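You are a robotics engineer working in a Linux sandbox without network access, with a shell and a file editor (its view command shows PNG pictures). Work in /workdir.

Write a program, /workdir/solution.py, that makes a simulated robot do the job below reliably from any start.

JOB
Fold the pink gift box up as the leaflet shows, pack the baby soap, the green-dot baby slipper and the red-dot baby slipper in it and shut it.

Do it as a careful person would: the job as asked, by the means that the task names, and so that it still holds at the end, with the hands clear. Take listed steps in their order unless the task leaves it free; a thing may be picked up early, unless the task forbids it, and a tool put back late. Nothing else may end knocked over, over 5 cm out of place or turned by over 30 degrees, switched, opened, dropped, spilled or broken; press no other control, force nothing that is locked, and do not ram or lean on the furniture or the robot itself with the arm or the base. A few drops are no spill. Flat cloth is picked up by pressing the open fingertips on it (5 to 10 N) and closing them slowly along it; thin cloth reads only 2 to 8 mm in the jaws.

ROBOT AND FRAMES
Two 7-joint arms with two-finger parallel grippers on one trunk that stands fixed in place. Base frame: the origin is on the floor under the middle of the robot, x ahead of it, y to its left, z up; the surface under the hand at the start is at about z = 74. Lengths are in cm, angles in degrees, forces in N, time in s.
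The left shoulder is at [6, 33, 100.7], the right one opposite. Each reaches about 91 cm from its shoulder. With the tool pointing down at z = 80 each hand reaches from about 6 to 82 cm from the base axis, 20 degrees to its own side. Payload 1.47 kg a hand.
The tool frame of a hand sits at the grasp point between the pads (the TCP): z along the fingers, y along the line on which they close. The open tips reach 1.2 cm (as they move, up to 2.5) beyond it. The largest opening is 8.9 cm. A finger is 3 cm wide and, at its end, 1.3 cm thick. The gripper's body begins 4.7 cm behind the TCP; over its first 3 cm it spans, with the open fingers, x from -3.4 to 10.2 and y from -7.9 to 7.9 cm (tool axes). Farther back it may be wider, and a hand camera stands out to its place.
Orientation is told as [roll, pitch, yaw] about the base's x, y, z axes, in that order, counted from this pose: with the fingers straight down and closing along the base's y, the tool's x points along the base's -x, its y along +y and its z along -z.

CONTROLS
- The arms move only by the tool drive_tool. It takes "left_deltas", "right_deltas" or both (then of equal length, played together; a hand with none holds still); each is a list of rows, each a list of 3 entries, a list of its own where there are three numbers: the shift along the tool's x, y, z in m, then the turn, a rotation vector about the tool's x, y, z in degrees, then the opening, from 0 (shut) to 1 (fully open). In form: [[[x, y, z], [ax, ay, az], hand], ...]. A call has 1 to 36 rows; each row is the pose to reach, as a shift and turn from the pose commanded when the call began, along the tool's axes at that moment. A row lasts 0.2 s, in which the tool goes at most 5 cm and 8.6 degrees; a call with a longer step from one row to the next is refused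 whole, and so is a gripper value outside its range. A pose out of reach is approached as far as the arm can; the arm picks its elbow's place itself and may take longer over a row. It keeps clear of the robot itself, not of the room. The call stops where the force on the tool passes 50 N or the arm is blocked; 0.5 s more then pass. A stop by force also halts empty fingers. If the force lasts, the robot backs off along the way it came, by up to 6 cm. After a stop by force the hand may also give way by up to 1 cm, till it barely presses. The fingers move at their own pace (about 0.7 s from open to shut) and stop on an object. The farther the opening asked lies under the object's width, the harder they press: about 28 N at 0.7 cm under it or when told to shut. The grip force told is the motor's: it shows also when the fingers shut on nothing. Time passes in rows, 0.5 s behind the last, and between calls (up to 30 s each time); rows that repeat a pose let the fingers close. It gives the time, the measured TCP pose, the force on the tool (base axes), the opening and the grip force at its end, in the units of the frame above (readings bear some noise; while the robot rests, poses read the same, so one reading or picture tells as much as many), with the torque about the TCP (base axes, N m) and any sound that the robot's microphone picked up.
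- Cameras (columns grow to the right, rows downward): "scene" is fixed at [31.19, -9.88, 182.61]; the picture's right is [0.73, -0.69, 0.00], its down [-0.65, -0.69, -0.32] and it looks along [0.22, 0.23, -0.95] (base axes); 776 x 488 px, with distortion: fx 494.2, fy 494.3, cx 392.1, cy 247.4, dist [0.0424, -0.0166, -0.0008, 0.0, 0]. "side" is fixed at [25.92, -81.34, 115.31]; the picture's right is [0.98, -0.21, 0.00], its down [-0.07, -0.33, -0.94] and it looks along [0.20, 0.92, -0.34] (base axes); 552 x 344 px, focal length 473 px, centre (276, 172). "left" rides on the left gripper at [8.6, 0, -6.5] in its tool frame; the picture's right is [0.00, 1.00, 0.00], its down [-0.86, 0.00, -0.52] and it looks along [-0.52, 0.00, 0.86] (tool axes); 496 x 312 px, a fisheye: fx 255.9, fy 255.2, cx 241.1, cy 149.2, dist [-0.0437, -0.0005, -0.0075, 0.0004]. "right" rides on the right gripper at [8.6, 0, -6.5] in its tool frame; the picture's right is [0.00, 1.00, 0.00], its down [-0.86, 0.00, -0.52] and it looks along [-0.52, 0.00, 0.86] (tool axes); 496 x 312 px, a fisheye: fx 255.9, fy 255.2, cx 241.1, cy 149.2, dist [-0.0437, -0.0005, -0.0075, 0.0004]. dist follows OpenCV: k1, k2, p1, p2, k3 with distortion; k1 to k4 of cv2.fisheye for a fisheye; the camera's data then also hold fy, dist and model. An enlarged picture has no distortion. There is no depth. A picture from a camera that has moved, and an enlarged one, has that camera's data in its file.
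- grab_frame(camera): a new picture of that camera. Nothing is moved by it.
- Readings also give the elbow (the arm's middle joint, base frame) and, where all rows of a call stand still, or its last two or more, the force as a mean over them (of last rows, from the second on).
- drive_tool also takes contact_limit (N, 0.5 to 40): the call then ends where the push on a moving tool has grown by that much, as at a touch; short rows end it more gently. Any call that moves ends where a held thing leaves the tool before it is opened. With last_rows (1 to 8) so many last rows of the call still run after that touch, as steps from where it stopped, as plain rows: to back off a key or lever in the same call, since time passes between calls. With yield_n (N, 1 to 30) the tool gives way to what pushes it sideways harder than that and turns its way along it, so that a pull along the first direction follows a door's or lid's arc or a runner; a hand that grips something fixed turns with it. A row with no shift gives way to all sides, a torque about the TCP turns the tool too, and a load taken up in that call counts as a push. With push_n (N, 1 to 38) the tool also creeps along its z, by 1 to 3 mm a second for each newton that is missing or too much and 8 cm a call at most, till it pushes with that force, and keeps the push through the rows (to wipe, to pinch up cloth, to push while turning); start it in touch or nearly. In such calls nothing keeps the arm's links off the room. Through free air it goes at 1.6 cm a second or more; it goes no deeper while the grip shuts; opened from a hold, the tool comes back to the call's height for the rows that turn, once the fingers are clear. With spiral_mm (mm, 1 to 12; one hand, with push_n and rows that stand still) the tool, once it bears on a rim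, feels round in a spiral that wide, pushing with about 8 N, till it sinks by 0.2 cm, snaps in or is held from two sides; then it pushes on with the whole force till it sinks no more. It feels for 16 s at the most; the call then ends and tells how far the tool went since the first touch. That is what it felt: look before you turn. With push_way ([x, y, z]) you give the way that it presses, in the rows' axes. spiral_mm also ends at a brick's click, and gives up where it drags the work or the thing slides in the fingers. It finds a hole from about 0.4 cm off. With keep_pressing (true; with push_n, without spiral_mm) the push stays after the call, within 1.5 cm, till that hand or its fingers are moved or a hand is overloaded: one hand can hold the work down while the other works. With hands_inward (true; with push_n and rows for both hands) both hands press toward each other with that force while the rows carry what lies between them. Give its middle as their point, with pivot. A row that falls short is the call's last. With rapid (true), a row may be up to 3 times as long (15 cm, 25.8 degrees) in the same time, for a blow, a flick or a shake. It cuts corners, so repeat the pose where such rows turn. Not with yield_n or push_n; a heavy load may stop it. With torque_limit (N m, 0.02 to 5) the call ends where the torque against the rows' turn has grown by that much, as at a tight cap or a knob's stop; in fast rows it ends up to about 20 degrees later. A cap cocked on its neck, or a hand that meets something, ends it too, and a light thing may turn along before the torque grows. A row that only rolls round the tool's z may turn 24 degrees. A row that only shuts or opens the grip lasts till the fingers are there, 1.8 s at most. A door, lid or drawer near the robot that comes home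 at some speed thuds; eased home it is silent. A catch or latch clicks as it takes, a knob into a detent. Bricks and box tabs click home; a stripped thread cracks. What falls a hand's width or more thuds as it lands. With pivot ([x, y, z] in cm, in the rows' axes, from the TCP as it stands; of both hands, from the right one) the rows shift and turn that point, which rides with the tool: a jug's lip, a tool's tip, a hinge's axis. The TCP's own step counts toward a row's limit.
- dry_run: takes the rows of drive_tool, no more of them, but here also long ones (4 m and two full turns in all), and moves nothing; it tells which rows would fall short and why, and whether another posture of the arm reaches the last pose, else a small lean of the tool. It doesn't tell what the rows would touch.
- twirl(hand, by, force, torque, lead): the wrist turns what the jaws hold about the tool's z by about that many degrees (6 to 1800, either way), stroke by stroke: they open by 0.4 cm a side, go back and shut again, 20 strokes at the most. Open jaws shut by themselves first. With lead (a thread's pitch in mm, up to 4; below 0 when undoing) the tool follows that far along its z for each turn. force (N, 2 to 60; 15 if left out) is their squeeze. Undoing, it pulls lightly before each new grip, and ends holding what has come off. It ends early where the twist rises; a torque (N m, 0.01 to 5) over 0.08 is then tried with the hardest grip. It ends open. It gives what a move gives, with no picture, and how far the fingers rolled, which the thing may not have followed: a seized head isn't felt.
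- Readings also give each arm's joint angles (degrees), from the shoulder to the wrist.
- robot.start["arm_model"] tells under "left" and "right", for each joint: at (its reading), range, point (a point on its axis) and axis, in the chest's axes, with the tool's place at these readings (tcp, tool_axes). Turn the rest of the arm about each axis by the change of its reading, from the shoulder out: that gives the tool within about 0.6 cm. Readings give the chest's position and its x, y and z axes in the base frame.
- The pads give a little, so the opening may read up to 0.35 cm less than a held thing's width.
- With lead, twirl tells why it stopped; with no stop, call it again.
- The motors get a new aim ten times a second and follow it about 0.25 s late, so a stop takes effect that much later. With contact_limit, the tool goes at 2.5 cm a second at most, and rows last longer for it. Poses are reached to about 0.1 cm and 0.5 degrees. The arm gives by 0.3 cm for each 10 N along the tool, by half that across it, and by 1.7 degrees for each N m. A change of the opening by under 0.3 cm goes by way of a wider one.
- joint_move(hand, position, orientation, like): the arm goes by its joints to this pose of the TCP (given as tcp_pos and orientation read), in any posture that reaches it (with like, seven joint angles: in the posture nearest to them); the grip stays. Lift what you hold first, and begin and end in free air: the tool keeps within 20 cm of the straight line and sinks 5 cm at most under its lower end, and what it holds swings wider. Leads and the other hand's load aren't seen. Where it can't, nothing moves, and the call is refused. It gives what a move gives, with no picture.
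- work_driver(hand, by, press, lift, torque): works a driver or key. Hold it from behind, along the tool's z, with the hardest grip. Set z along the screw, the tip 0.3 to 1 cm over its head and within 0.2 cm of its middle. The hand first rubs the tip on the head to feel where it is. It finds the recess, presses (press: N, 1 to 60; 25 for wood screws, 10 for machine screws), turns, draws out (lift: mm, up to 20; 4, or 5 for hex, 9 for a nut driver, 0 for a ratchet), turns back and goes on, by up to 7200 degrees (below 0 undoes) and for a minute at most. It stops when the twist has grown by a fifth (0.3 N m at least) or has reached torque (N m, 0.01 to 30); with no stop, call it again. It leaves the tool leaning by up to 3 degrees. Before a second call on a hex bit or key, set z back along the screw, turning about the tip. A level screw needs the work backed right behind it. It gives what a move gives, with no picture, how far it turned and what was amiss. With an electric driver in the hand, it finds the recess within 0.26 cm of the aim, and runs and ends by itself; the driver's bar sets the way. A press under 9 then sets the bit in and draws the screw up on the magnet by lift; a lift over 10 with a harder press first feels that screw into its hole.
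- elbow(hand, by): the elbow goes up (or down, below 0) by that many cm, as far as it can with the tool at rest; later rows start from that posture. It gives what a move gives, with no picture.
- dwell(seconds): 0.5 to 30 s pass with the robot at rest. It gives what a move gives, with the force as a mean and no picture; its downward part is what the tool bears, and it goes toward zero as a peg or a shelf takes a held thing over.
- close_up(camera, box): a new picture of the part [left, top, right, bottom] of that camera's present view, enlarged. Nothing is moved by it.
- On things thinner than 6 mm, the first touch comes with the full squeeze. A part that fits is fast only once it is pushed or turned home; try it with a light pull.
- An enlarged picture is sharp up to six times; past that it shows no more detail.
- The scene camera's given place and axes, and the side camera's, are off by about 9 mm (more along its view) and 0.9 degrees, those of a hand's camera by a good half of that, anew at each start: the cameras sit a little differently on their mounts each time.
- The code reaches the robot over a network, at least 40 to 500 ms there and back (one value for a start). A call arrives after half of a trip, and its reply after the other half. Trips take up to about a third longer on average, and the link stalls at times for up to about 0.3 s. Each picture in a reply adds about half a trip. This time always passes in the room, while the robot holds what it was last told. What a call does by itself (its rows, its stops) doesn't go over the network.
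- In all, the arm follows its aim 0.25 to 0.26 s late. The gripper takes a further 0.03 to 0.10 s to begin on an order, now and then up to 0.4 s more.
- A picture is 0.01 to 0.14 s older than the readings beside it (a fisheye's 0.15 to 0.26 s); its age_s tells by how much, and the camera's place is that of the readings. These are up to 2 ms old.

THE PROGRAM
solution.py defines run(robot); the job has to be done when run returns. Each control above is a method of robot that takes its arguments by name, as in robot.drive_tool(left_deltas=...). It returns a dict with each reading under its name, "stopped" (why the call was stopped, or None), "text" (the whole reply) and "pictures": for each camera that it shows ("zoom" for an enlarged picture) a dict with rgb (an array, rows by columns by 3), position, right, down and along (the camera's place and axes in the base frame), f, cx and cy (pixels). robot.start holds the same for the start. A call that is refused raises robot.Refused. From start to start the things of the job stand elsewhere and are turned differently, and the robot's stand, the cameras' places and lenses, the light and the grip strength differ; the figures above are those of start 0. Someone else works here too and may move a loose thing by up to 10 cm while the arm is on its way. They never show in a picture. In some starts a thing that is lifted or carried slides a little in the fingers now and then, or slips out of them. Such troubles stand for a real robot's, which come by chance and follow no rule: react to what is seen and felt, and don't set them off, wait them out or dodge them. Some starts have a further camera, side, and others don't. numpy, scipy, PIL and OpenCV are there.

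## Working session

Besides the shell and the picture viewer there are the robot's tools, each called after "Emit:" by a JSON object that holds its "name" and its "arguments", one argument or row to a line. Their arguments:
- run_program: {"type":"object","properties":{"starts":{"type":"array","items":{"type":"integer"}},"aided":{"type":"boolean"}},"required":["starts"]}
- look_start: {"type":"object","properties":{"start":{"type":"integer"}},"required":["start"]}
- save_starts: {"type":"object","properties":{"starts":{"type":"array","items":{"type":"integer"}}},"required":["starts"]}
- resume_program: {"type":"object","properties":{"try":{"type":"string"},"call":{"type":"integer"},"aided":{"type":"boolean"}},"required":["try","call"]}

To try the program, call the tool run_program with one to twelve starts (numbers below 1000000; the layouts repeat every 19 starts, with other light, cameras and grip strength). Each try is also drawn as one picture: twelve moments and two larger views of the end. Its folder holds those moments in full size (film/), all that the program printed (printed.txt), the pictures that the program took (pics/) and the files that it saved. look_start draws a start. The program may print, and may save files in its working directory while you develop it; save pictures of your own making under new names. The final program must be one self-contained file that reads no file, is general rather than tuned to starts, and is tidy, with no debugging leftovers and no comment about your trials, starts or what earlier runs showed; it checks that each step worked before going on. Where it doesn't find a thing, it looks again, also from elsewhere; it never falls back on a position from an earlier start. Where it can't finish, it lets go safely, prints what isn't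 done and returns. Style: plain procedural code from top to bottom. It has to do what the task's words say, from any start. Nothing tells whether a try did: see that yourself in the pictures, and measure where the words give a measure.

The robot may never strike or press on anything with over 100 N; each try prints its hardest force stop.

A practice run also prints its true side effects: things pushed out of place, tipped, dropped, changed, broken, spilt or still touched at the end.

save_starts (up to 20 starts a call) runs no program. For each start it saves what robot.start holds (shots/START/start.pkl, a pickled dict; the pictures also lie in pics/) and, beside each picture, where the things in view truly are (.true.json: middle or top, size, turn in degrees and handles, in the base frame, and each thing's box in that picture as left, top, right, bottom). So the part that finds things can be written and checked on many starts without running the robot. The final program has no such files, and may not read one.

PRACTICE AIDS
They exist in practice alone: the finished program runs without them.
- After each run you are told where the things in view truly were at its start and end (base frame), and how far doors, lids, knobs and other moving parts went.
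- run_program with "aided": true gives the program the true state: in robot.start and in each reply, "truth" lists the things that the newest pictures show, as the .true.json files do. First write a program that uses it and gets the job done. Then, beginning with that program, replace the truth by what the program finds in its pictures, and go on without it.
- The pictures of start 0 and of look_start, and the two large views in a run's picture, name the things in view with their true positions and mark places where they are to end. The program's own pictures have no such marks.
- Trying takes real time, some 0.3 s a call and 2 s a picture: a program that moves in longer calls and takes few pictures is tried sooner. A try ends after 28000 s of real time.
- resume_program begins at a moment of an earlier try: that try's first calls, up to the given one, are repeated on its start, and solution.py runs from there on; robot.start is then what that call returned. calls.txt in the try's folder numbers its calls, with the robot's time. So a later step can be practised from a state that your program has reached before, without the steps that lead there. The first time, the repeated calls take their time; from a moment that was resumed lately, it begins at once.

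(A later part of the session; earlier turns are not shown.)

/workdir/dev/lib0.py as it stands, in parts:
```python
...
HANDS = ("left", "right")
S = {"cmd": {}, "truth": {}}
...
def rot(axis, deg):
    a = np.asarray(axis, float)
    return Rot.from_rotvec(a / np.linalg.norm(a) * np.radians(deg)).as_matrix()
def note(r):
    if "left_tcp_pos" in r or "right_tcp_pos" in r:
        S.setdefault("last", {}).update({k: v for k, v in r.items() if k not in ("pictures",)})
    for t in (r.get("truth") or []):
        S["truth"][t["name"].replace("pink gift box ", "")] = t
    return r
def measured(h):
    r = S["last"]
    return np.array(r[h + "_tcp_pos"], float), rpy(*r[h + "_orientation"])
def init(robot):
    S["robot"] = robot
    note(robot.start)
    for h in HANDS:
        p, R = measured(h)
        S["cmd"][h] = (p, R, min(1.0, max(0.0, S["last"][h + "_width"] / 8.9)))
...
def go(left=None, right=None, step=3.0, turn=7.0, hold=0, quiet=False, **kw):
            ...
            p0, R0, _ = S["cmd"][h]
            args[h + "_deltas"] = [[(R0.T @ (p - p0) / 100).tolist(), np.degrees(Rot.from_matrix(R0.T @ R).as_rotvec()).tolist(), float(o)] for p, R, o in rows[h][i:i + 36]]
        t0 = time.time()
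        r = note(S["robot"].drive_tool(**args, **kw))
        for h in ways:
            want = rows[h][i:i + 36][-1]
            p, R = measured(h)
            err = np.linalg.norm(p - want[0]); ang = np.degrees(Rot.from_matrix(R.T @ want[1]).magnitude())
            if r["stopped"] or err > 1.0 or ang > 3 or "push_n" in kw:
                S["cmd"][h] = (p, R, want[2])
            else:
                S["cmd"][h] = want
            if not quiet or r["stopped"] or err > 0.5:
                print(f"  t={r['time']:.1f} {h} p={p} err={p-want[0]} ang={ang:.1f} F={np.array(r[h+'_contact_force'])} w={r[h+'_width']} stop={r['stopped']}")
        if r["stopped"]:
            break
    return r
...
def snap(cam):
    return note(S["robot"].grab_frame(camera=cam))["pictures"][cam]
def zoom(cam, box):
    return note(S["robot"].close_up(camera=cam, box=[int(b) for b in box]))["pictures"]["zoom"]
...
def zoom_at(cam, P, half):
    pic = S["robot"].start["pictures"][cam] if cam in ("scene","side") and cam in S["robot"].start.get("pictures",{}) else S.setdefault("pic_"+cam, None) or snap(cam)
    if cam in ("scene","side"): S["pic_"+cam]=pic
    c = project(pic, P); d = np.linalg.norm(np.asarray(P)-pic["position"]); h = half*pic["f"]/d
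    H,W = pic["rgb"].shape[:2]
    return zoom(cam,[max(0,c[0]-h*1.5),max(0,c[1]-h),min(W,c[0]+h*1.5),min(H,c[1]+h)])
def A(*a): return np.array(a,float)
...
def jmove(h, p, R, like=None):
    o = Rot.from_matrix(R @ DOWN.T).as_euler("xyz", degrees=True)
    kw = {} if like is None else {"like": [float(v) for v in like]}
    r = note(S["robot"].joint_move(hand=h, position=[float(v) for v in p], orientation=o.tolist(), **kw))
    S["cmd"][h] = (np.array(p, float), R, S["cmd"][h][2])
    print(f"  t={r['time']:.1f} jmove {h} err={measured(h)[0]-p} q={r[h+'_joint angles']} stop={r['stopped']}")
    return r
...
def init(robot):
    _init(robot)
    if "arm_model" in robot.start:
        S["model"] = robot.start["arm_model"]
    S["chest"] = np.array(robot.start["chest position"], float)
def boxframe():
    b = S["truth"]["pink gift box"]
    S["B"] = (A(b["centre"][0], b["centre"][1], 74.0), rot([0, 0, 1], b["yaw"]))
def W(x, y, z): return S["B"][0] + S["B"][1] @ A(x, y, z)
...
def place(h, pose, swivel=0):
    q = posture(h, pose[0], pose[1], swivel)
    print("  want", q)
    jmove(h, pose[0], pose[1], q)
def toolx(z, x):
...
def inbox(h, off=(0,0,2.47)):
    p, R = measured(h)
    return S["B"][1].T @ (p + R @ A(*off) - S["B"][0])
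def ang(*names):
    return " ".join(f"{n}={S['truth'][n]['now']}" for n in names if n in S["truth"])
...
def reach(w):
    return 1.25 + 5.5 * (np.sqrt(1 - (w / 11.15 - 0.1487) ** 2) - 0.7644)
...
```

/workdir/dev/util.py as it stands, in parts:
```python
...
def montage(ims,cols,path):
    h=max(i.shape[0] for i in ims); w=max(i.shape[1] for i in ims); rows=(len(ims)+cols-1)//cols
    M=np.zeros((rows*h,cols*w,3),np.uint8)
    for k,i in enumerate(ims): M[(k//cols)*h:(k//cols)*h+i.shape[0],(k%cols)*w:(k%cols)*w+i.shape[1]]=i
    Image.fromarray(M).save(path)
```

View /workdir/v.png

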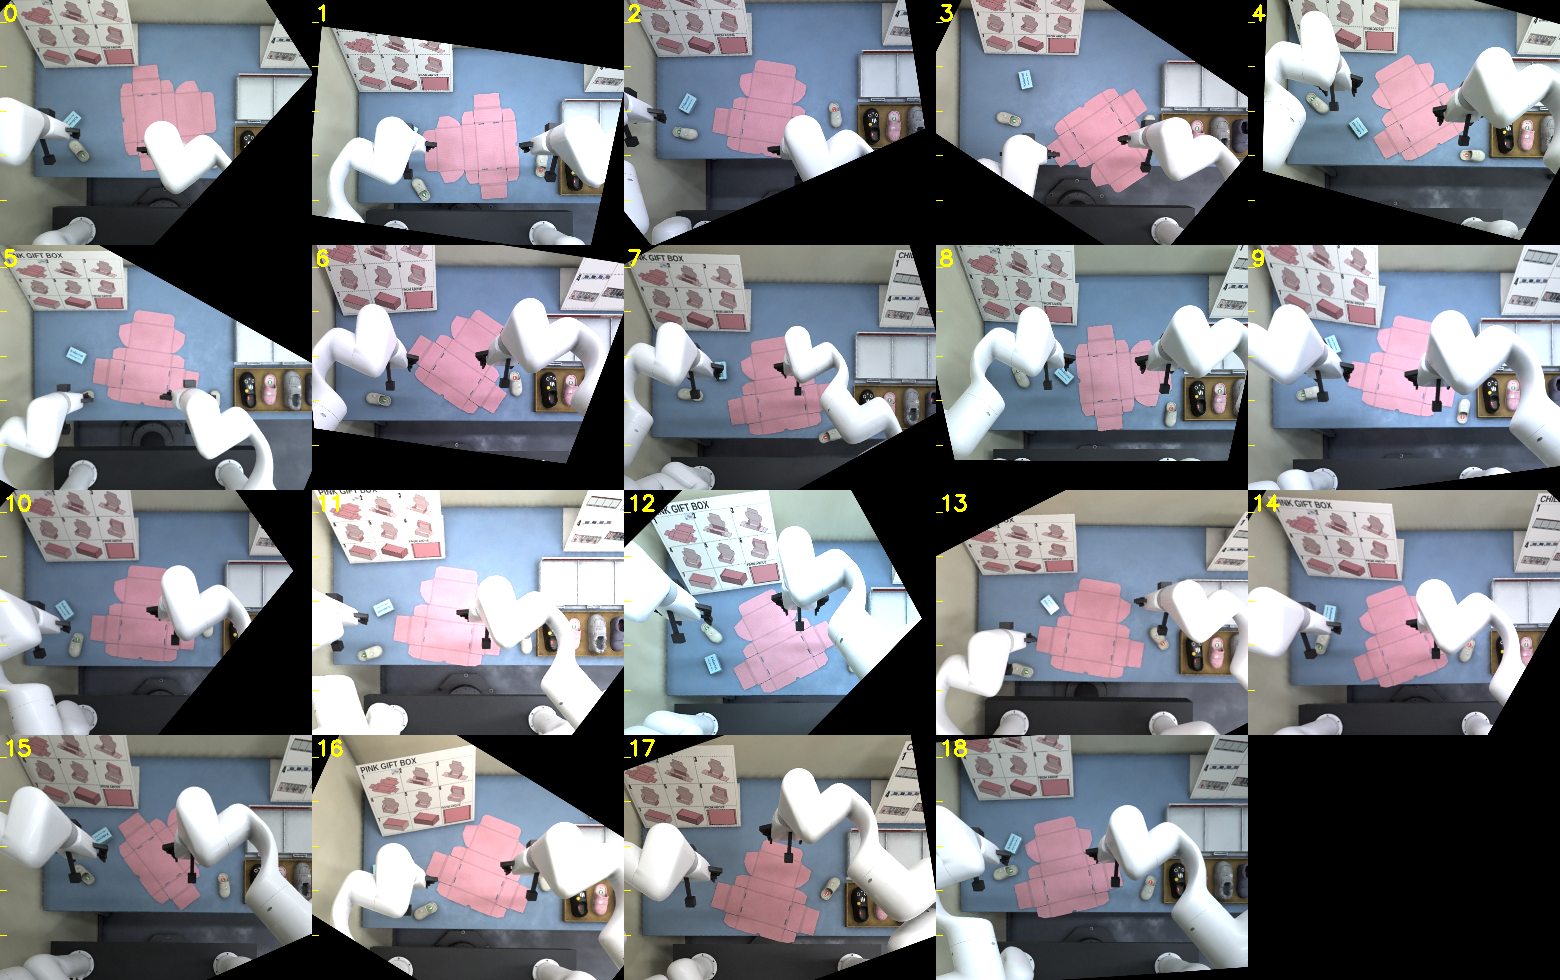

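```bash
cd /workdir/dev; cat > lib1.py <<'EOF'
def axes(camera, lean=0.0, toward=0.0):
    c, s = np.cos(np.radians(camera)), np.sin(np.radians(camera))
    t = np.radians(toward)
    return rot((-np.sin(t), np.cos(t), 0), lean) @ np.array([[c, s, 0], [s, -c, 0], [0, 0, -1.0]])
def at(p, R, off=(0, 0, 2.47), w=0.0):
    """tool point `off` goes to p; p and R in the box frame"""
    return (W(*(np.asarray(p, float) - R @ np.asarray(off, float))), S["B"][1] @ R, w / 8.9)
_a = np.radians(np.arange(0, 91, 15))
PAD = np.array([(sx * (1.15 + 0.4 * np.cos(a)), y, -0.4 + 0.4 * np.sin(a)) for sx in (-1, 1) for y in (0, 0.6) for a in _a] + [(sx * 0.8, 1.3, -0.7) for sx in (-1, 1)])
def tips(w=0.0, sides=(-1, 1)):
    return np.concatenate([PAD * [1, s, 1] + [0, s * w / 2, reach(w)] for s in sides])
def touch(p, n, R, w=0.0, sides=(-1, 1), soft=0.15):
    """the fingertip's part that stands out farthest against n lies at p"""
    P = tips(w, sides); d = -(P @ R.T) @ np.asarray(n, float)
    k = np.exp((d - d.max()) / soft); c = (k @ P) / k.sum()
    c = c - R.T @ np.asarray(n, float) * (d.max() + (R @ c) @ np.asarray(n, float))
    return at(p, R, c, w)
def cs(a): return np.cos(np.radians(a)), np.sin(np.radians(a))
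def dry(h, pose):
    p0, R0, _ = S["cmd"][h]; p, R, o = pose
    r = S["robot"].dry_run(**{h + "_deltas": [[(R0.T @ (p - p0) / 100).tolist(), np.degrees(Rot.from_matrix(R0.T @ R).as_rotvec()).tolist(), float(o)]]})
    return r["text"]
def F(h): return (S["B"][1].T @ np.array(S["last"].get(h + "_mean force", S["last"][h + "_contact_force"]))).round(1)
def raised(pose, dz): return (pose[0] + A(0, 0, dz), pose[1], pose[2])
def look(cam="scene", P=(0, 0, 3), half=18):
    zoom_at(cam, W(*P), half)
def allang(): return " ".join(f"{k.replace('left ','L').replace('right ','R').replace(' wall','').replace(' ','_')}={v['now']:.0f}" for k, v in sorted(S["truth"].items()) if "now" in v and abs(v["now"]) > 0.5)
def boxpose():
    b = S["truth"]["pink gift box"]; return (b["centre"], b["yaw"], b["tilt"])
EOF
cat > e1.py <<'EOF'
def run(robot):
    init(robot); boxframe()
    RH = axes(90); X = 3.5
    hold = lambda z: at((0, 2.5, z), axes(90), (0, 0, reach(8.9)), 8.9)
    def roll(lean, phi=None, rho=6.43, x=X):
        R = axes(90, lean, -90)
        if phi is None:
            h = 0.3 + 2.3 * max(0, cs(lean)[1])
            phi = np.degrees(np.arcsin((h - 0.14) / rho))
        c, s = cs(phi)
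        return at((x, -6.15 - rho * c, 0.14 + rho * s), R, (1.15, 0, 2.07))
    place('right', raised(roll(0, rho=8), 14)); 
    for lean in (10, 20, 30, 40): print(lean, dry('right', roll(lean))[-200:])
    place('left', hold(12))
    go(left=hold(1.5), right=raised(roll(0, rho=8), 2), quiet=True)
    go(left=hold(-0.5), step=0.5, hold=3); print(F('left'))
    pre = 0.55
    go(right=[roll(0, rho=7.2), roll(0, rho=6.43 - pre)], step=0.6, hold=2); print(F('right'), F('left'))
    path = [roll(l, rho=6.43 - pre) for l in (4, 8, 12, 16, 20)] + [roll(20, p, 6.4 - pre) for p in (12, 16, 20, 25, 30)]
    go(right=path, hold=2); print(F('right'), F('left'))
    look('side', (0, -6, 3), 12); print(allang(), boxpose())
    go(right=[roll(20, p, r) for p, r in ((35, 5.8), (40, 5.7), (45, 5.6), (50, 5.4), (55, 5.2), (60, 5.0))], hold=2); print(F('right'), F('left'))
    look('side', (0, -6, 3), 12); print(allang(), boxpose())
    go(right=roll(20, 40, 9)); 
    look('side', (0, -6, 3), 12); print(allang(), boxpose())
EOF
cat lib0.py lib1.py e1.py > ../solution.py
```

```text
(no output)
```

Emit:
{"name": "run_program", "arguments": {
  "starts": [10],
  "aided": true
}}

```text
start 10: the program crashed; ended at 8 s after 6 calls; force stops 0; side effects: none; picture: runs/017_start10/film.png
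truly, at the start (base frame, cm): pink gift box middle [45.3, 6.1, 74.1], turned -95.0 degrees; baby soap middle [54.7, 40.9, 75.2], turned -145.0 degrees; pink gift box inside top [45.7, 6.1, 74.3], turned -95.0 degrees; green-dot baby slipper middle [39.3, 36.2, 75.6], turned -107.0 degrees; red-dot baby slipper middle [48.8, -22.9, 75.6], turned -85.0 degrees; pink gift box left inner wall middle [47.1, 26.7, 74.1], turned to 0.0 degrees (shut 90.0, open 0.0); pink gift box right outer wall middle [44.1, -7.7, 74.1], turned to 0.0 degrees (shut 90.0, open 0.0); pink gift box right wall top middle [43.7, -11.1, 74.1], turned to 0.0 degrees (shut 90.0, open 0.0); pink gift box left wall top middle [46.8, 23.3, 74.1], turned to 0.0 degrees (shut 90.0, open 0.0); pink gift box right inner wall middle [43.5, -14.4, 74.1], turned to 0.0 degrees (shut 90.0, open 0.0); pink gift box right back ear middle [53.1, -7.9, 74.1], turned to 0.0 degrees (shut 90.0, open 0.0); pink gift box left front ear middle [37.4, 20.1, 74.1], turned to -0.0 degrees (shut 90.0, open 0.0); pink gift box left outer wall middle [46.5, 20.0, 74.1], turned to 0.0 degrees (shut 90.0, open 0.0); pink gift box right front ear middle [35.1, -6.2, 74.1], turned to -0.0 degrees (shut 90.0, open 0.0); pink gift box back wall middle [54.5, 5.3, 74.1], turned to -0.0 degrees (shut 90.0, open 0.0); pink gift box right lid wing middle [62.5, -7.4, 74.1], turned to 0.0 degrees (shut 90.0, open 0.0)
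truly, at the end (base frame, cm): pink gift box middle [45.3, 6.1, 74.1], turned -95.0 degrees; baby soap middle [54.7, 40.9, 75.2], turned -145.0 degrees; pink gift box inside top [45.7, 6.1, 74.3], turned -95.0 degrees; green-dot baby slipper middle [39.3, 36.2, 75.6], turned -107.0 degrees; red-dot baby slipper middle [48.8, -22.9, 75.6], turned -85.0 degrees; pink gift box front wall middle [36.2, 6.9, 74.1], turned to 0.0 degrees (shut 90.0, open 0.0); pink gift box right front ear middle [35.1, -6.2, 74.1], turned to -0.0 degrees (shut 90.0, open 0.0); pink gift box left front ear middle [37.4, 20.1, 74.1], turned to -0.0 degrees (shut 90.0, open 0.0); pink gift box right outer wall middle [44.1, -7.7, 74.1], turned to 0.0 degrees (shut 90.0, open 0.0); pink gift box right wall top middle [43.7, -11.1, 74.1], turned to 0.0 degrees (shut 90.0, open 0.0); pink gift box right inner wall middle [43.5, -14.4, 74.1], turned to 0.0 degrees (shut 90.0, open 0.0); pink gift box left outer wall middle [46.5, 20.0, 74.1], turned to 0.0 degrees (shut 90.0, open 0.0); pink gift box left inner wall middle [47.1, 26.7, 74.1], turned to 0.0 degrees (shut 90.0, open 0.0); pink gift box back wall middle [54.5, 5.3, 74.1], turned to -0.0 degrees (shut 90.0, open 0.0); pink gift box left wall top middle [46.8, 23.3, 74.1], turned to 0.0 degrees (shut 90.0, open 0.0); pink gift box right back ear middle [53.1, -7.9, 74.1], turned to 0.0 degrees (shut 90.0, open 0.0)
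truly, parts that move: pink gift box left inner wall turns from 90 (shut) to 0 (open) degrees: 0 at the start, 0 to 0 on the way, 0 at the end; pink gift box right outer wall turns from 90 (shut) to 0 (open) degrees: 0 at the start, 0 to 0 on the way, 0 at the end; pink gift box right wall top turns from 90 (shut) to 0 (open) degrees: 0 at the start, 0 to 0 on the way, 0 at the end; pink gift box left wall top turns from 90 (shut) to 0 (open) degrees: 0 at the start, 0 to 0 on the way, 0 at the end; pink gift box right inner wall turns from 90 (shut) to 0 (open) degrees: 0 at the start, 0 to 0 on the way, 0 at the end; pink gift box right back ear turns from 90 (shut) to 0 (open) degrees: 0 at the start, 0 to 0 on the way, 0 at the end; pink gift box left front ear turns from 90 (shut) to 0 (open) degrees: -0 at the start, -0 to -0 on the way, -0 at the end; pink gift box left outer wall turns from 90 (shut) to 0 (open) degrees: 0 at the start, 0 to 0 on the way, 0 at the end
  want [ 57.27  -1.24  -0.   129.4    0.    51.85  62.26]
  t=5.2 jmove right err=[ 0.01 -0.01 -0.04] q=[36.6, -1.2, 20.7, 129.3, 0.3, 52.0, 61.8] stop=None
10 every row is in reach
20 every row is in reach
30 every row is in reach
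40 every row is in reach
  want [ 32.96  11.88   0.   118.71   0.    49.41  27.96]
Traceback (most recent call last):
  File "solution.py", line 221, in run
    place('left', hold(12))
    ~~~~~^^^^^^^^^^^^^^^^^^
  File "solution.py", line 158, in place
    jmove(h, pose[0], pose[1], q)
    ~~~~~^^^^^^^^^^^^^^^^^^^^^^^^
  File "solution.py", line 124, in jmove
    r = note(S["robot"].joint_move(hand=h, position=[float(v) for v in p], orientation=o.tolist(), **kw))
             ~~~~~~~~~~~~~~~~~~~~~^^^^^^^^^^^^^^^^^^^^^^^^^^^^^^^^^^^^^^^^^^^^^^^^^^^^^^^^^^^^^^^^^^^^^^
Refused: it found no way there; nothing moved
```

```bash
cd /workdir/dev; cat >> lib1.py <<'EOF'
def ready(h, pose):
    """turn the hand to the pose's axes on its own side of the table"""
    side = 1 if h == "left" else -1
    p = A(45, 22 * side, 100)
    place(h, (p, pose[1], pose[2]))
EOF
python3 - <<'EOF'
s=open('e1.py').read()
s=s.replace("""    place('right', raised(roll(0, rho=8), 14)); 
    for lean in (10, 20, 30, 40): print(lean, dry('right', roll(lean))[-200:])
    place('left', hold(12))
""","""    ready('right', roll(0)); ready('left', hold(12))
    go(left=hold(8), right=raised(roll(0, rho=10), 8), quiet=True)
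""")
open('e1.py','w').write(s)
EOF
cat lib0.py lib1.py e1.py > ../solution.py
```

```text
(no output)
```

Emit:
{"name": "run_program", "arguments": {
  "starts": [10],
  "aided": true
}}

```text
start 10: the program ran to its end; ended at 29 s after 12 calls; force stops 0; side effects: gift is still touched; picture: runs/018_start10/film.png
truly, at the start (base frame, cm): pink gift box middle [45.3, 6.1, 74.1], turned -95.0 degrees; baby soap middle [54.7, 40.9, 75.2], turned -145.0 degrees; pink gift box inside top [45.7, 6.1, 74.3], turned -95.0 degrees; green-dot baby slipper middle [39.3, 36.2, 75.6], turned -107.0 degrees; red-dot baby slipper middle [48.8, -22.9, 75.6], turned -85.0 degrees; pink gift box left inner wall middle [47.1, 26.7, 74.1], turned to 0.0 degrees (shut 90.0, open 0.0); pink gift box right outer wall middle [44.1, -7.7, 74.1], turned to 0.0 degrees (shut 90.0, open 0.0); pink gift box right wall top middle [43.7, -11.1, 74.1], turned to 0.0 degrees (shut 90.0, open 0.0); pink gift box left wall top middle [46.8, 23.3, 74.1], turned to 0.0 degrees (shut 90.0, open 0.0); pink gift box right inner wall middle [43.5, -14.4, 74.1], turned to 0.0 degrees (shut 90.0, open 0.0); pink gift box right back ear middle [53.1, -7.9, 74.1], turned to 0.0 degrees (shut 90.0, open 0.0); pink gift box left front ear middle [37.4, 20.1, 74.1], turned to -0.0 degrees (shut 90.0, open 0.0); pink gift box left outer wall middle [46.5, 20.0, 74.1], turned to 0.0 degrees (shut 90.0, open 0.0); pink gift box right front ear middle [35.1, -6.2, 74.1], turned to -0.0 degrees (shut 90.0, open 0.0); pink gift box back wall middle [54.5, 5.3, 74.1], turned to -0.0 degrees (shut 90.0, open 0.0); pink gift box right lid wing middle [62.5, -7.4, 74.1], turned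 to 0.0 degrees (shut 90.0, open 0.0)
truly, at the end (base frame, cm): pink gift box middle [45.7, 6.0, 74.1], turned -95.0 degrees; baby soap middle [54.7, 40.9, 75.2], turned -145.0 degrees; pink gift box inside top [46.1, 6.0, 74.3], turned -95.0 degrees; green-dot baby slipper middle [39.3, 36.2, 75.6], turned -107.0 degrees; red-dot baby slipper middle [48.8, -22.9, 75.6], turned -85.0 degrees; pink gift box back wall middle [54.9, 5.3, 74.1], turned to 0.0 degrees (shut 90.0, open 0.0); pink gift box front wall middle [36.5, 6.7, 74.2], turned to 0.9 degrees (shut 90.0, open 0.0); pink gift box right front ear middle [35.6, -6.5, 74.2], turned to 0.0 degrees (shut 90.0, open 0.0); pink gift box right outer wall middle [44.6, -7.9, 74.2], turned to 0.1 degrees (shut 90.0, open 0.0); pink gift box left outer wall middle [46.8, 19.9, 74.2], turned to 0.0 degrees (shut 90.0, open 0.0); pink gift box right back ear middle [53.7, -7.9, 74.2], turned to 0.0 degrees (shut 90.0, open 0.0); pink gift box left back ear middle [55.8, 18.5, 74.2], turned to 0.0 degrees (shut 90.0, open 0.0); pink gift box lid middle [63.9, 4.5, 74.1], turned to -0.0 degrees (shut 90.0, open 0.0); pink gift box right wall top middle [44.3, -11.2, 74.2], turned to -0.0 degrees (shut 90.0, open 0.0); pink gift box left wall top middle [47.1, 23.2, 74.2], turned to -0.0 degrees (shut 90.0, open 0.0); pink gift box left front ear middle [37.7, 19.9, 74.2], turned to 0.0 degrees (shut 90.0, open 0.0)
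truly, parts that move: pink gift box left inner wall turns from 90 (shut) to 0 (open) degrees: 0 at the start, 0 to 0 on the way, 0 at the end; pink gift box right outer wall turns from 90 (shut) to 0 (open) degrees: 0 at the start, 0 to 0.1 on the way, 0.1 at the end; pink gift box right wall top turns from 90 (shut) to 0 (open) degrees: 0 at the start, 0 to 0 on the way, -0 at the end; pink gift box left wall top turns from 90 (shut) to 0 (open) degrees: 0 at the start, 0 to 0 on the way, -0 at the end; pink gift box right inner wall turns from 90 (shut) to 0 (open) degrees: 0 at the start, 0 to 0 on the way, 0 at the end; pink gift box right back ear turns from 90 (shut) to 0 (open) degrees: 0 at the start, 0 to 0 on the way, 0 at the end; pink gift box left front ear turns from 90 (shut) to 0 (open) degrees: -0 at the start, -0 to -0 on the way, 0 at the end; pink gift box left outer wall turns from 90 (shut) to 0 (open) degrees: 0 at the start, 0 to 0 on the way, 0 at the end
  want [ 15.77 -13.45   0.   125.63   0.    67.84  20.76]
  t=4.4 jmove right err=[-0.02  0.01 -0.02] q=[13.6, -13.6, 1.9, 125.8, 0.7, 67.7, 20.4] stop=None
  want [ 15.73 -13.46   0.   125.64   0.    67.82  10.73]
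  t=8.6 jmove left err=[0.01 0.01 0.05] q=[11.9, -13.5, 3.5, 125.6, 1.0, 67.9, 9.9] stop=None
  t=15.9 left p=[47.8   5.73 75.48] err=[ 0.01 -0.15  0.75] ang=0.3 F=[-5.5  3.8 18.9] w=8.95 stop=None
[-3.2 -5.8 17. ]
  t=19.8 right p=[30.87  3.85 76.43] err=[-1.    0.09  0.06] ang=0.1 F=[-0.9 -0.2  2.9] w=0.01 stop=None
[ 0.2 -0.   0.4] [-3.2 -5.8 17. ]
  t=23.1 right p=[32.11  3.75 78.53] err=[ 0.07  0.   -0.09] ang=0.3 F=[ 0.6 -0.1 -0.2] w=0.01 stop=None
[ 0.1 -0.  -0.1] [-1.6 -0.6 13.5]
front=1 ([45.7, 6.0, 74.1], -95.0, 0)
  t=26.2 right p=[34.78  3.59 80.08] err=[0.18 0.07 0.06] ang=0.3 F=[-0.3 -0.2 -0.9] w=0.01 stop=None
[ 0.3  0.1 -0.2] [-1.5 -0.7 14.1]
front=1 ([45.7, 6.0, 74.1], -95.0, 0)
  t=28.1 right p=[30.43  3.97 81.47] err=[ 0.21  0.06 -0.01] ang=0.4 F=[-0.9 -1.3 -0.5] w=0.01 stop=None
front=1 ([45.7, 6.0, 74.1], -95.0, 0)
```

```bash
cd /workdir; ls runs/018_start10/pics runs/018_start10/film; python3 -c "
import sys; sys.path.insert(0,'dev')
from util import *
import glob
fs=sorted(glob.glob('runs/018_start10/pics/*zoom.png'))
montage([np.array(Image.open(f).convert('RGB')) for f in fs[:2]],2,'v.png')
"
```

```text
runs/018_start10/film:
00_0s.png
01_0s.png
02_9s.png
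03_9s.png
04_16s.png
05_16s.png
06_23s.png
07_23s.png
08_29s.png
09_29s.png
10_29s.png
11_29s.png

runs/018_start10/pics:
000_left.json
000_left.png
000_right.json
000_right.png
000_scene.json
000_scene.png
000_side.json
000_side.png
011_zoom.json
011_zoom.png
013_zoom.json
013_zoom.png
015_zoom.json
015_zoom.png
```

View /workdir/runs/018_start10/film.png

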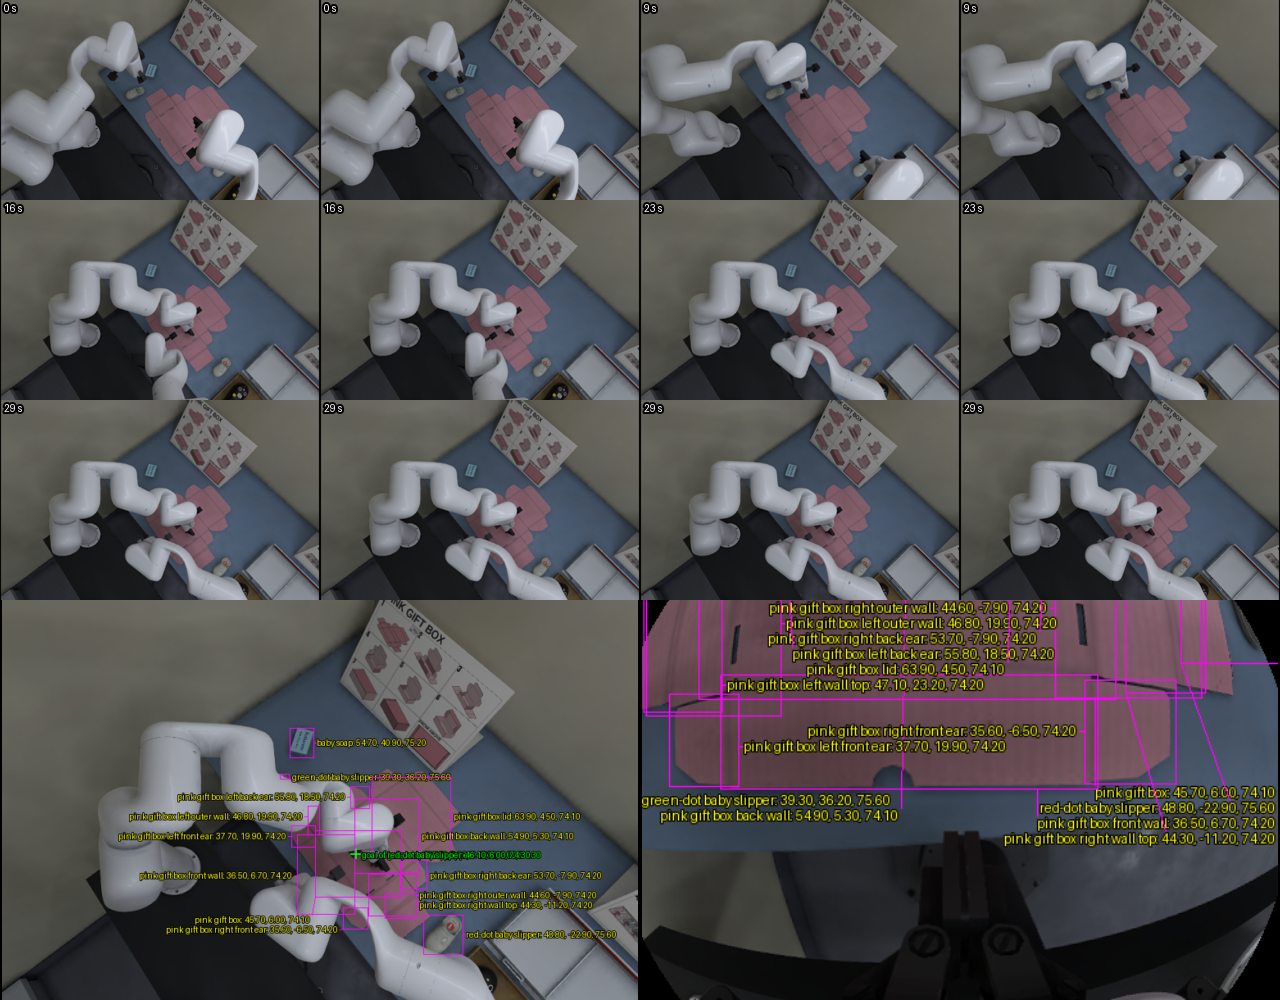

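```bash
cd /workdir/dev; cat > e1.py <<'EOF'
def dryway(h, poses):
    p0, R0, _ = S["cmd"][h]
    rows=[[(R0.T @ (p - p0) / 100).tolist(), np.degrees(Rot.from_matrix(R0.T @ R).as_rotvec()).tolist(), float(o)] for p,R,o in poses]
    return S["robot"].dry_run(**{h + "_deltas": rows})
def run(robot):
    init(robot); boxframe()
    hold = lambda z: at((0, 2.5, z), axes(90), (0, 0, reach(8.9)), 8.9)
    ready('right', at((0,0,0),axes(90))); ready('left', hold(12))
    go(left=hold(8), right=at((3.5,-22,8),axes(90)), quiet=True)
    r=dryway('right',[at((3.5,y,8),axes(90)) for y in np.arange(-21,-3,0.5)])
    print({k:v for k,v in r.items() if k not in ('truth',)})
    for y in (-17,-15,-14,-13):
        r=go(right=at((3.5,y,8),axes(90)),hold=2); print(inbox('right'), inbox('left',(0,0,reach(8.9))))
    print(r['text'][:1500])
EOF
cat lib0.py lib1.py e1.py > ../solution.py
```

```text
(no output)
```

Emit:
{"name": "run_program", "arguments": {
  "starts": [10],
  "aided": true
}}

```text
start 10: the program ran to its end; ended at 19 s after 8 calls; force stops 0; side effects: none; picture: runs/019_start10/film.png
truly, at the start (base frame, cm): pink gift box middle [45.3, 6.1, 74.1], turned -95.0 degrees; baby soap middle [54.7, 40.9, 75.2], turned -145.0 degrees; pink gift box inside top [45.7, 6.1, 74.3], turned -95.0 degrees; green-dot baby slipper middle [39.3, 36.2, 75.6], turned -107.0 degrees; red-dot baby slipper middle [48.8, -22.9, 75.6], turned -85.0 degrees; pink gift box left inner wall middle [47.1, 26.7, 74.1], turned to 0.0 degrees (shut 90.0, open 0.0); pink gift box right outer wall middle [44.1, -7.7, 74.1], turned to 0.0 degrees (shut 90.0, open 0.0); pink gift box right wall top middle [43.7, -11.1, 74.1], turned to 0.0 degrees (shut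 90.0, open 0.0); pink gift box left wall top middle [46.8, 23.3, 74.1], turned to 0.0 degrees (shut 90.0, open 0.0); pink gift box right inner wall middle [43.5, -14.4, 74.1], turned to 0.0 degrees (shut 90.0, open 0.0); pink gift box right back ear middle [53.1, -7.9, 74.1], turned to 0.0 degrees (shut 90.0, open 0.0); pink gift box left front ear middle [37.4, 20.1, 74.1], turned to -0.0 degrees (shut 90.0, open 0.0); pink gift box left outer wall middle [46.5, 20.0, 74.1], turned to 0.0 degrees (shut 90.0, open 0.0); pink gift box right front ear middle [35.1, -6.2, 74.1], turned to -0.0 degrees (shut 90.0, open 0.0); pink gift box back wall middle [54.5, 5.3, 74.1], turned to -0.0 degrees (shut 90.0, open 0.0); pink gift box right lid wing middle [62.5, -7.4, 74.1], turned to 0.0 degrees (shut 90.0, open 0.0)
truly, at the end (base frame, cm): pink gift box middle [45.3, 6.1, 74.1], turned -95.0 degrees; baby soap middle [54.7, 40.9, 75.2], turned -145.0 degrees; pink gift box inside top [45.7, 6.1, 74.3], turned -95.0 degrees; green-dot baby slipper middle [39.3, 36.2, 75.6], turned -107.0 degrees; red-dot baby slipper middle [48.8, -22.9, 75.6], turned -85.0 degrees; pink gift box back wall middle [54.5, 5.3, 74.1], turned to -0.0 degrees (shut 90.0, open 0.0); pink gift box front wall middle [36.2, 6.9, 74.1], turned to 0.0 degrees (shut 90.0, open 0.0); pink gift box right front ear middle [35.1, -6.2, 74.1], turned to -0.0 degrees (shut 90.0, open 0.0); pink gift box right outer wall middle [44.1, -7.7, 74.1], turned to 0.0 degrees (shut 90.0, open 0.0); pink gift box left outer wall middle [46.5, 20.0, 74.1], turned to 0.0 degrees (shut 90.0, open 0.0); pink gift box right back ear middle [53.1, -7.9, 74.1], turned to 0.0 degrees (shut 90.0, open 0.0); pink gift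 box left back ear middle [55.5, 18.5, 74.1], turned to 0.0 degrees (shut 90.0, open 0.0); pink gift box lid middle [63.5, 4.5, 74.1], turned to -0.0 degrees (shut 90.0, open 0.0); pink gift box right wall top middle [43.7, -11.1, 74.1], turned to 0.0 degrees (shut 90.0, open 0.0); pink gift box left wall top middle [46.8, 23.3, 74.1], turned to 0.0 degrees (shut 90.0, open 0.0); pink gift box left front ear middle [37.4, 20.1, 74.1], turned to -0.0 degrees (shut 90.0, open 0.0)
truly, parts that move: pink gift box left inner wall turns from 90 (shut) to 0 (open) degrees: 0 at the start, 0 to 0 on the way, 0 at the end; pink gift box right outer wall turns from 90 (shut) to 0 (open) degrees: 0 at the start, 0 to 0 on the way, 0 at the end; pink gift box right wall top turns from 90 (shut) to 0 (open) degrees: 0 at the start, 0 to 0 on the way, 0 at the end; pink gift box left wall top turns from 90 (shut) to 0 (open) degrees: 0 at the start, 0 to 0 on the way, 0 at the end; pink gift box right inner wall turns from 90 (shut) to 0 (open) degrees: 0 at the start, 0 to 0 on the way, 0 at the end; pink gift box right back ear turns from 90 (shut) to 0 (open) degrees: 0 at the start, 0 to 0 on the way, 0 at the end; pink gift box left front ear turns from 90 (shut) to 0 (open) degrees: -0 at the start, -0 to -0 on the way, -0 at the end; pink gift box left outer wall turns from 90 (shut) to 0 (open) degrees: 0 at the start, 0 to 0 on the way, 0 at the end
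  want [ 15.77 -13.45   0.   125.63   0.    67.84  20.76]
  t=4.3 jmove right err=[ 0.02 -0.05 -0.04] q=[13.7, -13.6, 1.8, 125.8, 0.6, 67.6, 20.0] stop=None
  want [ 15.73 -13.46   0.   125.64   0.    67.82  10.73]
  t=8.3 jmove left err=[-0.01  0.03 -0.04] q=[12.6, -13.5, 2.8, 125.7, 0.7, 67.8, 9.9] stop=None
{'stopped': None, 'text': 'right hand would fall short: row 14, 15, 16, 17, 18, 19, 20, 21, 22, 23, 24, 25, 26, 27, 28, 29, 30, 31, 32, 33, 34, 35, 36 (row 14: the arm would meet the other arm; short by 0.6 cm and 0.0 degrees; no clear posture reaches the last pose from here; it does with the tool turned by [30.0, -3.0, 0.0] degrees about the base axes)', 'right hand would fall short': 'row 14, 15, 16, 17, 18, 19, 20, 21, 22, 23, 24, 25, 26, 27, 28, 29, 30, 31, 32, 33, 34, 35, 36 (row 14: the arm would meet the other arm; short by 0.6 cm and 0.0 degrees; no clear posture reaches the last pose from here; it does with the tool turned by [30.0, -3.0, 0.0] degrees about the base axes)', 'pictures': {}}
  t=14.1 right p=[27.91  4.03 84.5 ] err=[-0.15 -0.06  0.03] ang=0.3 F=[ 1.  -0.1 -0.6] w=0.01 stop=None
[  3.57 -17.14   8.03] [0.06 2.37 8.06]
  t=16.6 right p=[29.95  3.85 84.42] err=[-0.1  -0.07 -0.05] ang=0.3 F=[-0.1 -0.1  0.1] w=0.01 stop=None
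[  3.57 -15.1    7.95] [0.06 2.37 8.07]
  t=17.8 right p=[29.94  3.84 84.41] err=[-1.11  0.01 -0.06] ang=0.3 F=[-0.4  0.5 -0.3] w=0.01 stop=None
[  3.58 -15.1    7.94] [0.06 2.36 8.06]
  t=18.9 right p=[29.94  3.84 84.41] err=[-2.1   0.09 -0.06] ang=0.3 F=[ 0.  -0.5 -0.1] w=0.01 stop=None
[  3.58 -15.1    7.94] [0.06 2.36 8.06]
time: 18.9
left_tcp_pos: [47.65, 5.84, 83.29]
left_orientation: [0.1, 0.0, 174.9]
left_contact_force: [0.5, 0.3, 0.0]
left_ft_torque: [-0.04, 0.05, 0.04]
left_width: 8.89
left_gripper_force: 0.1
left_joint angles: [21.9, 15.9, 11.5, 120.9, -4.5, 43.6, 31.2]
left_elbow: [18.23, 27.28, 127.49]
right_tcp_pos: [29.94, 3.84, 84.41]
right_orientation: [-0.2, 0.0, 174.8]
right_contact_force: [0.0, -0.5, -0.1]
right_ft_torque: [0.01, -0.04, 0.0]
right_width: 0.01
right_gripper_force: 22.9
right_joint angles: [-19.1, 21.9, 77.7, 132.1, -29.8, 46.9, 84.1]
right_elbow: [18.95, -31.89, 127.22]
right hand out of reach, approached as far as the arm can: row 1 (row 1: the arm would meet the other arm; short by 2.1 cm and 0.0 degrees)
right joints allow a turn about the tool's z of: [0.0, -280.0]
chest position: [-0.01, -0.01, 100.71]
chest axes: [[1.0, 0.0, 0.0], [0.0, 1.0, 0.0], [0.0, 0.0, 1.0]]
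```

```bash
cd /workdir/dev; python3 - <<'EOF'
s=open('lib0.py').read()
s=s.replace("""        if r["stopped"]:
            break""","""        for k, v in r.items():
            if "out of reach" in k or "sound" in k or "heard" in k: print("  !!", k, v)
        if r["stopped"]:
            break""")
s=s.replace("""    if "left_tcp_pos" in r or "right_tcp_pos" in r:
""","""    if "left_tcp_pos" in r or "right_tcp_pos" in r:
        for h in HANDS: S.setdefault("last", {}).pop(h + "_mean force", None)
""")
s=s.replace("""    print("  want", q)\n""","")
s=s.replace("""    print(f"  t={r['time']:.1f} jmove""","""    if r['stopped']: print(f"  t={r['time']:.1f} jmove""")
open('lib0.py','w').write(s)
EOF
cat >> lib1.py <<'EOF'
def force(h): return np.array(S["last"].get(h + "_mean force", S["last"][h + "_contact_force"]), float)
def press(h, pose, want=22.0):
    """pose just touches; press down with about `want` N and without a sideways pull"""
    p, R, o = pose
    go(**{h: [(p + A(0, 0, 1.0), R, o), (p + A(0, 0, 0.1), R, o)]}, quiet=True)
    d = A(0, 0, -0.45)
    for i in range(3):
        go(**{h: (p + d, R, o)}, step=0.5, hold=2, quiet=True)
        f = force(h)
        if i < 2: d = d + A(f[0] / 16, f[1] / 16, np.clip((f[2] - want) / 26, -0.6, 0.6))
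    S["cmd"][h] = (p + d, R, o)
    print("  press", h, F(h), "d", d, "moved", measured(h)[0] - p)
EOF
cat > e1.py <<'EOF'
def run(robot):
    init(robot); boxframe()
    X = -2.4
    hold = touch((-6, 2.5, 0.28), (0,0,1), axes(90, 18, 90), 8.9)
    def roll(lean, phi=None, rho=6.43, x=X):
        R = axes(90, lean, -90)
        if phi is None:
            h = 0.3 + 2.3 * max(0, cs(lean)[1])
            phi = np.degrees(np.arcsin((h - 0.14) / rho))
        c, s = cs(phi)
        return at((x, -6.15 - rho * c, 0.14 + rho * s), R, (1.15, 0, 2.07))
    ready('right', roll(0)); ready('left', hold)
    go(left=raised(hold,8), right=raised(roll(0, rho=10), 8), quiet=True)
    press('left', hold)
    pre = 0.55
    go(right=[roll(0, rho=7.2), roll(0, rho=6.43 - pre)], step=2, hold=2); print(F('right'), F('left'))
    path = [roll(l, rho=6.43 - pre) for l in (4, 8, 12, 16, 20)] + [roll(20, p, 6.4 - pre) for p in (12, 16, 20, 25, 30)]
    go(right=path, hold=2); print(F('right'), F('left'))
    look('side', (0, -6, 3), 12); print(allang(), boxpose())
    go(right=[roll(20, p, r) for p, r in ((35, 5.8), (40, 5.7), (45, 5.6), (50, 5.4), (55, 5.2), (60, 5.0))], hold=2); print(F('right'), F('left'))
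    look('side', (0, -6, 3), 12); print(allang(), boxpose())
    if S['truth']['front wall']['now']<30: return
    go(right=roll(20, 62, 5.0, 8.5), hold=2); print(F('right'), F('left'))
    for a in (90,120,150,165,172):
        c,s=cs(a); n=A(0,-s,-c)
        go(right=[touch(A(8.5,-6.15-4.8*cs(b)[0],0.14+4.8*cs(b)[1])+0.14*A(0,-cs(b)[1],-cs(b)[0]),A(0,-cs(b)[1],-cs(b)[0]),axes(90,20,-90)) for b in (a-14,a-7,a)],hold=5,quiet=True)
        snap('side'); print(a,F('right'),F('left'),allang())
    go(right=[roll(20, p, 5.5, 8.5) for p in (150,130,110,90,70,50)],quiet=True)
    look('side', (0, -6, 3), 12); print(allang(), boxpose())
EOF
cat lib0.py lib1.py e1.py > ../solution.py
```

```text
(no output)
```

Emit:
{"name": "run_program", "arguments": {
  "starts": [10],
  "aided": true
}}

```text
start 10: the program ran to its end; ended at 29 s after 12 calls; force stops 0; side effects: gift is still touched; gift left side is still touched; picture: runs/020_start10/film.png
truly, at the start (base frame, cm): pink gift box middle [45.3, 6.1, 74.1], turned -95.0 degrees; baby soap middle [54.7, 40.9, 75.2], turned -145.0 degrees; pink gift box inside top [45.7, 6.1, 74.3], turned -95.0 degrees; green-dot baby slipper middle [39.3, 36.2, 75.6], turned -107.0 degrees; red-dot baby slipper middle [48.8, -22.9, 75.6], turned -85.0 degrees; pink gift box left inner wall middle [47.1, 26.7, 74.1], turned to 0.0 degrees (shut 90.0, open 0.0); pink gift box right outer wall middle [44.1, -7.7, 74.1], turned to 0.0 degrees (shut 90.0, open 0.0); pink gift box right wall top middle [43.7, -11.1, 74.1], turned to 0.0 degrees (shut 90.0, open 0.0); pink gift box left wall top middle [46.8, 23.3, 74.1], turned to 0.0 degrees (shut 90.0, open 0.0); pink gift box right inner wall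 middle [43.5, -14.4, 74.1], turned to 0.0 degrees (shut 90.0, open 0.0); pink gift box right back ear middle [53.1, -7.9, 74.1], turned to 0.0 degrees (shut 90.0, open 0.0); pink gift box left front ear middle [37.4, 20.1, 74.1], turned to -0.0 degrees (shut 90.0, open 0.0); pink gift box left outer wall middle [46.5, 20.0, 74.1], turned to 0.0 degrees (shut 90.0, open 0.0); pink gift box right front ear middle [35.1, -6.2, 74.1], turned to -0.0 degrees (shut 90.0, open 0.0); pink gift box back wall middle [54.5, 5.3, 74.1], turned to -0.0 degrees (shut 90.0, open 0.0); pink gift box right lid wing middle [62.5, -7.4, 74.1], turned to 0.0 degrees (shut 90.0, open 0.0)
truly, at the end (base frame, cm): pink gift box middle [45.4, 6.1, 74.1], turned -95.0 degrees; baby soap middle [54.7, 40.9, 75.2], turned -145.0 degrees; pink gift box inside top [45.8, 6.1, 74.3], turned -95.0 degrees; green-dot baby slipper middle [39.3, 36.2, 75.6], turned -107.0 degrees; red-dot baby slipper middle [48.8, -22.9, 75.6], turned -85.0 degrees; pink gift box front wall middle [36.3, 6.9, 74.2], turned to 0.1 degrees (shut 90.0, open 0.0); pink gift box left outer wall middle [46.7, 19.9, 74.1], turned to 0.0 degrees (shut 90.0, open 0.0); pink gift box back wall middle [54.6, 5.3, 74.1], turned to 0.0 degrees (shut 90.0, open 0.0); pink gift box left back ear middle [55.6, 18.5, 74.2], turned to 0.0 degrees (shut 90.0, open 0.0); pink gift box left wall top middle [47.0, 23.3, 74.2], turned to -0.0 degrees (shut 90.0, open 0.0); pink gift box left front ear middle [37.6, 20.1, 74.2], turned to 0.0 degrees (shut 90.0, open 0.0); pink gift box left inner wall middle [47.3, 26.6, 74.2], turned to -0.0 degrees (shut 90.0, open 0.0); pink gift box right front ear middle [35.2, -6.3, 74.2],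 turned to -0.0 degrees (shut 90.0, open 0.0); pink gift box lid middle [63.6, 4.5, 74.2], turned to -0.0 degrees (shut 90.0, open 0.0); pink gift box left lid wing middle [64.8, 16.4, 74.2], turned to 0.0 degrees (shut 90.0, open 0.0); pink gift box right outer wall middle [44.2, -7.7, 74.2], turned to 0.0 degrees (shut 90.0, open 0.0)
truly, parts that move: pink gift box left inner wall turns from 90 (shut) to 0 (open) degrees: 0 at the start, 0 to 0 on the way, -0 at the end; pink gift box right outer wall turns from 90 (shut) to 0 (open) degrees: 0 at the start, 0 to 0 on the way, 0 at the end; pink gift box right wall top turns from 90 (shut) to 0 (open) degrees: 0 at the start, 0 to 0 on the way, 0 at the end; pink gift box left wall top turns from 90 (shut) to 0 (open) degrees: 0 at the start, 0 to 0 on the way, -0 at the end; pink gift box right inner wall turns from 90 (shut) to 0 (open) degrees: 0 at the start, 0 to 0 on the way, 0 at the end; pink gift box right back ear turns from 90 (shut) to 0 (open) degrees: 0 at the start, 0 to 0 on the way, 0 at the end; pink gift box left front ear turns from 90 (shut) to 0 (open) degrees: -0 at the start, -0 to -0 on the way, 0 at the end; pink gift box left outer wall turns from 90 (shut) to 0 (open) degrees: 0 at the start, 0 to 0 on the way, 0 at the end
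  t=15.7 left p=[47.49 11.73 75.88] err=[ 0.08 -0.21  0.51] ang=0.2 F=[-3.1  0.5  9.2] w=8.91 stop=None
  t=17.4 left p=[47.48 11.72 75.85] err=[ 0.28 -0.23  0.93] ang=0.7 F=[-3.4  1.1 18.3] w=8.91 stop=None
  t=19.3 left p=[47.45 11.77 75.8 ] err=[ 0.47 -0.32  1.04] ang=1.3 F=[-2.4 -0.3 36.3] w=8.91 stop=None
  press left [ 0.2 -2.2 35. ] d [-0.43  0.15 -1.06] moved [ 0.04 -0.17 -0.02]
  t=21.8 right p=[31.96  9.85 76.54] err=[-0.42  0.21  0.17] ang=0.4 F=[-6.4 -1.2  3.9] w=0.0 stop=None
[ 0.9 -6.3  3.5] [ 0.1 -2.  35.1]
  t=25.2 right p=[32.68  9.57 78.71] err=[ 0.13 -0.05  0.09] ang=0.2 F=[-1.2  0.2  0. ] w=0.0 stop=None
[-0.1 -0.1  0.2] [ 0.5 -2.6 35.2]
 ([45.4, 6.1, 74.1], -95.0, 0)
  t=28.4 right p=[35.    9.46 79.95] err=[-0.11  0.06 -0.07] ang=0.2 F=[0.  0.8 0.2] w=0.0 stop=None
[ 0.2 -0.2  0. ] [ 0.5 -2.1 35.1]
 ([45.4, 6.1, 74.1], -95.0, 0)
```

```bash
cd /workdir/dev; python3 - <<'EOF'
s=open('lib0.py').read()
s=s.replace("""if r["stopped"] or err > 1.0 or ang > 3 or "push_n" in kw:""","""if r["stopped"] or any(k.startswith(h) and "out of reach" in k for k in r) or "push_n" in kw:""")
s=s.replace("""if not quiet or r["stopped"] or err > 0.5:""","""if not quiet or r["stopped"] or err > 1.5:""")
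open('lib0.py','w').write(s)
EOF
cat > e1.py <<'EOF'
def run(robot):
    init(robot); boxframe()
    X = -2.4
    hold = touch((-6, 2.5, 0.28), (0,0,1), axes(90, 18, 90), 8.9)
    def roll(lean, phi=None, rho=6.43, x=X):
        R = axes(90, lean, -90)
        if phi is None:
            h = 0.3 + 2.3 * max(0, cs(lean)[1])
            phi = np.degrees(np.arcsin((h - 0.14) / rho))
        c, s = cs(phi)
        return at((x, -6.15 - rho * c, 0.14 + rho * s), R, (1.15, 0, 2.07))
    ready('right', roll(0)); ready('left', hold)
    go(left=raised(hold,8), right=raised(roll(0, rho=10), 8), quiet=True)
    press('left', hold)
    def log(tag):
        p=inbox('right',(1.15,0,2.07)); look('side',(X,-12.2,1),2.5); print(tag,p,F('right'),F('left'),ang('front wall'))
    pre = 0.55
    go(right=[roll(0, rho=7.2)], step=2, hold=3,quiet=True); log('down')
    go(right=[roll(0, rho=6.43 - pre)], step=2, hold=3,quiet=True); log('pre')
    for l in (4,8,11,14,17,20):
        go(right=roll(l, rho=6.43 - pre), hold=3,quiet=True); log(l)
EOF
cat lib0.py lib1.py e1.py > ../solution.py; cat > show.py <<'EOF'
import sys,glob; sys.path.insert(0,'/workdir/dev')
from util import *
d=sorted(glob.glob('/workdir/runs/*'))[-1] if len(sys.argv)<2 or sys.argv[1]=='-' else sorted(glob.glob('/workdir/runs/'+sys.argv[1]+'*'))[-1]
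pat=sys.argv[2] if len(sys.argv)>2 else 'zoom'
cols=int(sys.argv[3]) if len(sys.argv)>3 else 3
sc=float(sys.argv[4]) if len(sys.argv)>4 else 1.0
fs=[f for f in sorted(glob.glob(d+'/pics/*.png')) if any(p in f.split('/')[-1] for p in pat.split(',')) and not f.split('/')[-1].startswith('000')]
if len(sys.argv)>5: fs=eval('fs['+sys.argv[5]+']')
ims=[]
for f in fs:
    i=np.array(Image.open(f).convert('RGB')).astype(float); i=(255*(i/max(np.percentile(i,99),1)).clip(0,1)**0.75).astype(np.uint8)
    i=cv2.resize(i,None,fx=sc,fy=sc,interpolation=cv2.INTER_AREA); cv2.putText(i,f.split('/')[-1][:-4],(3,14),0,0.45,(255,255,0),1); ims.append(i)
montage(ims,cols,'/workdir/v.png'); print(d,len(ims))
EOF
```

```text
(no output)
```

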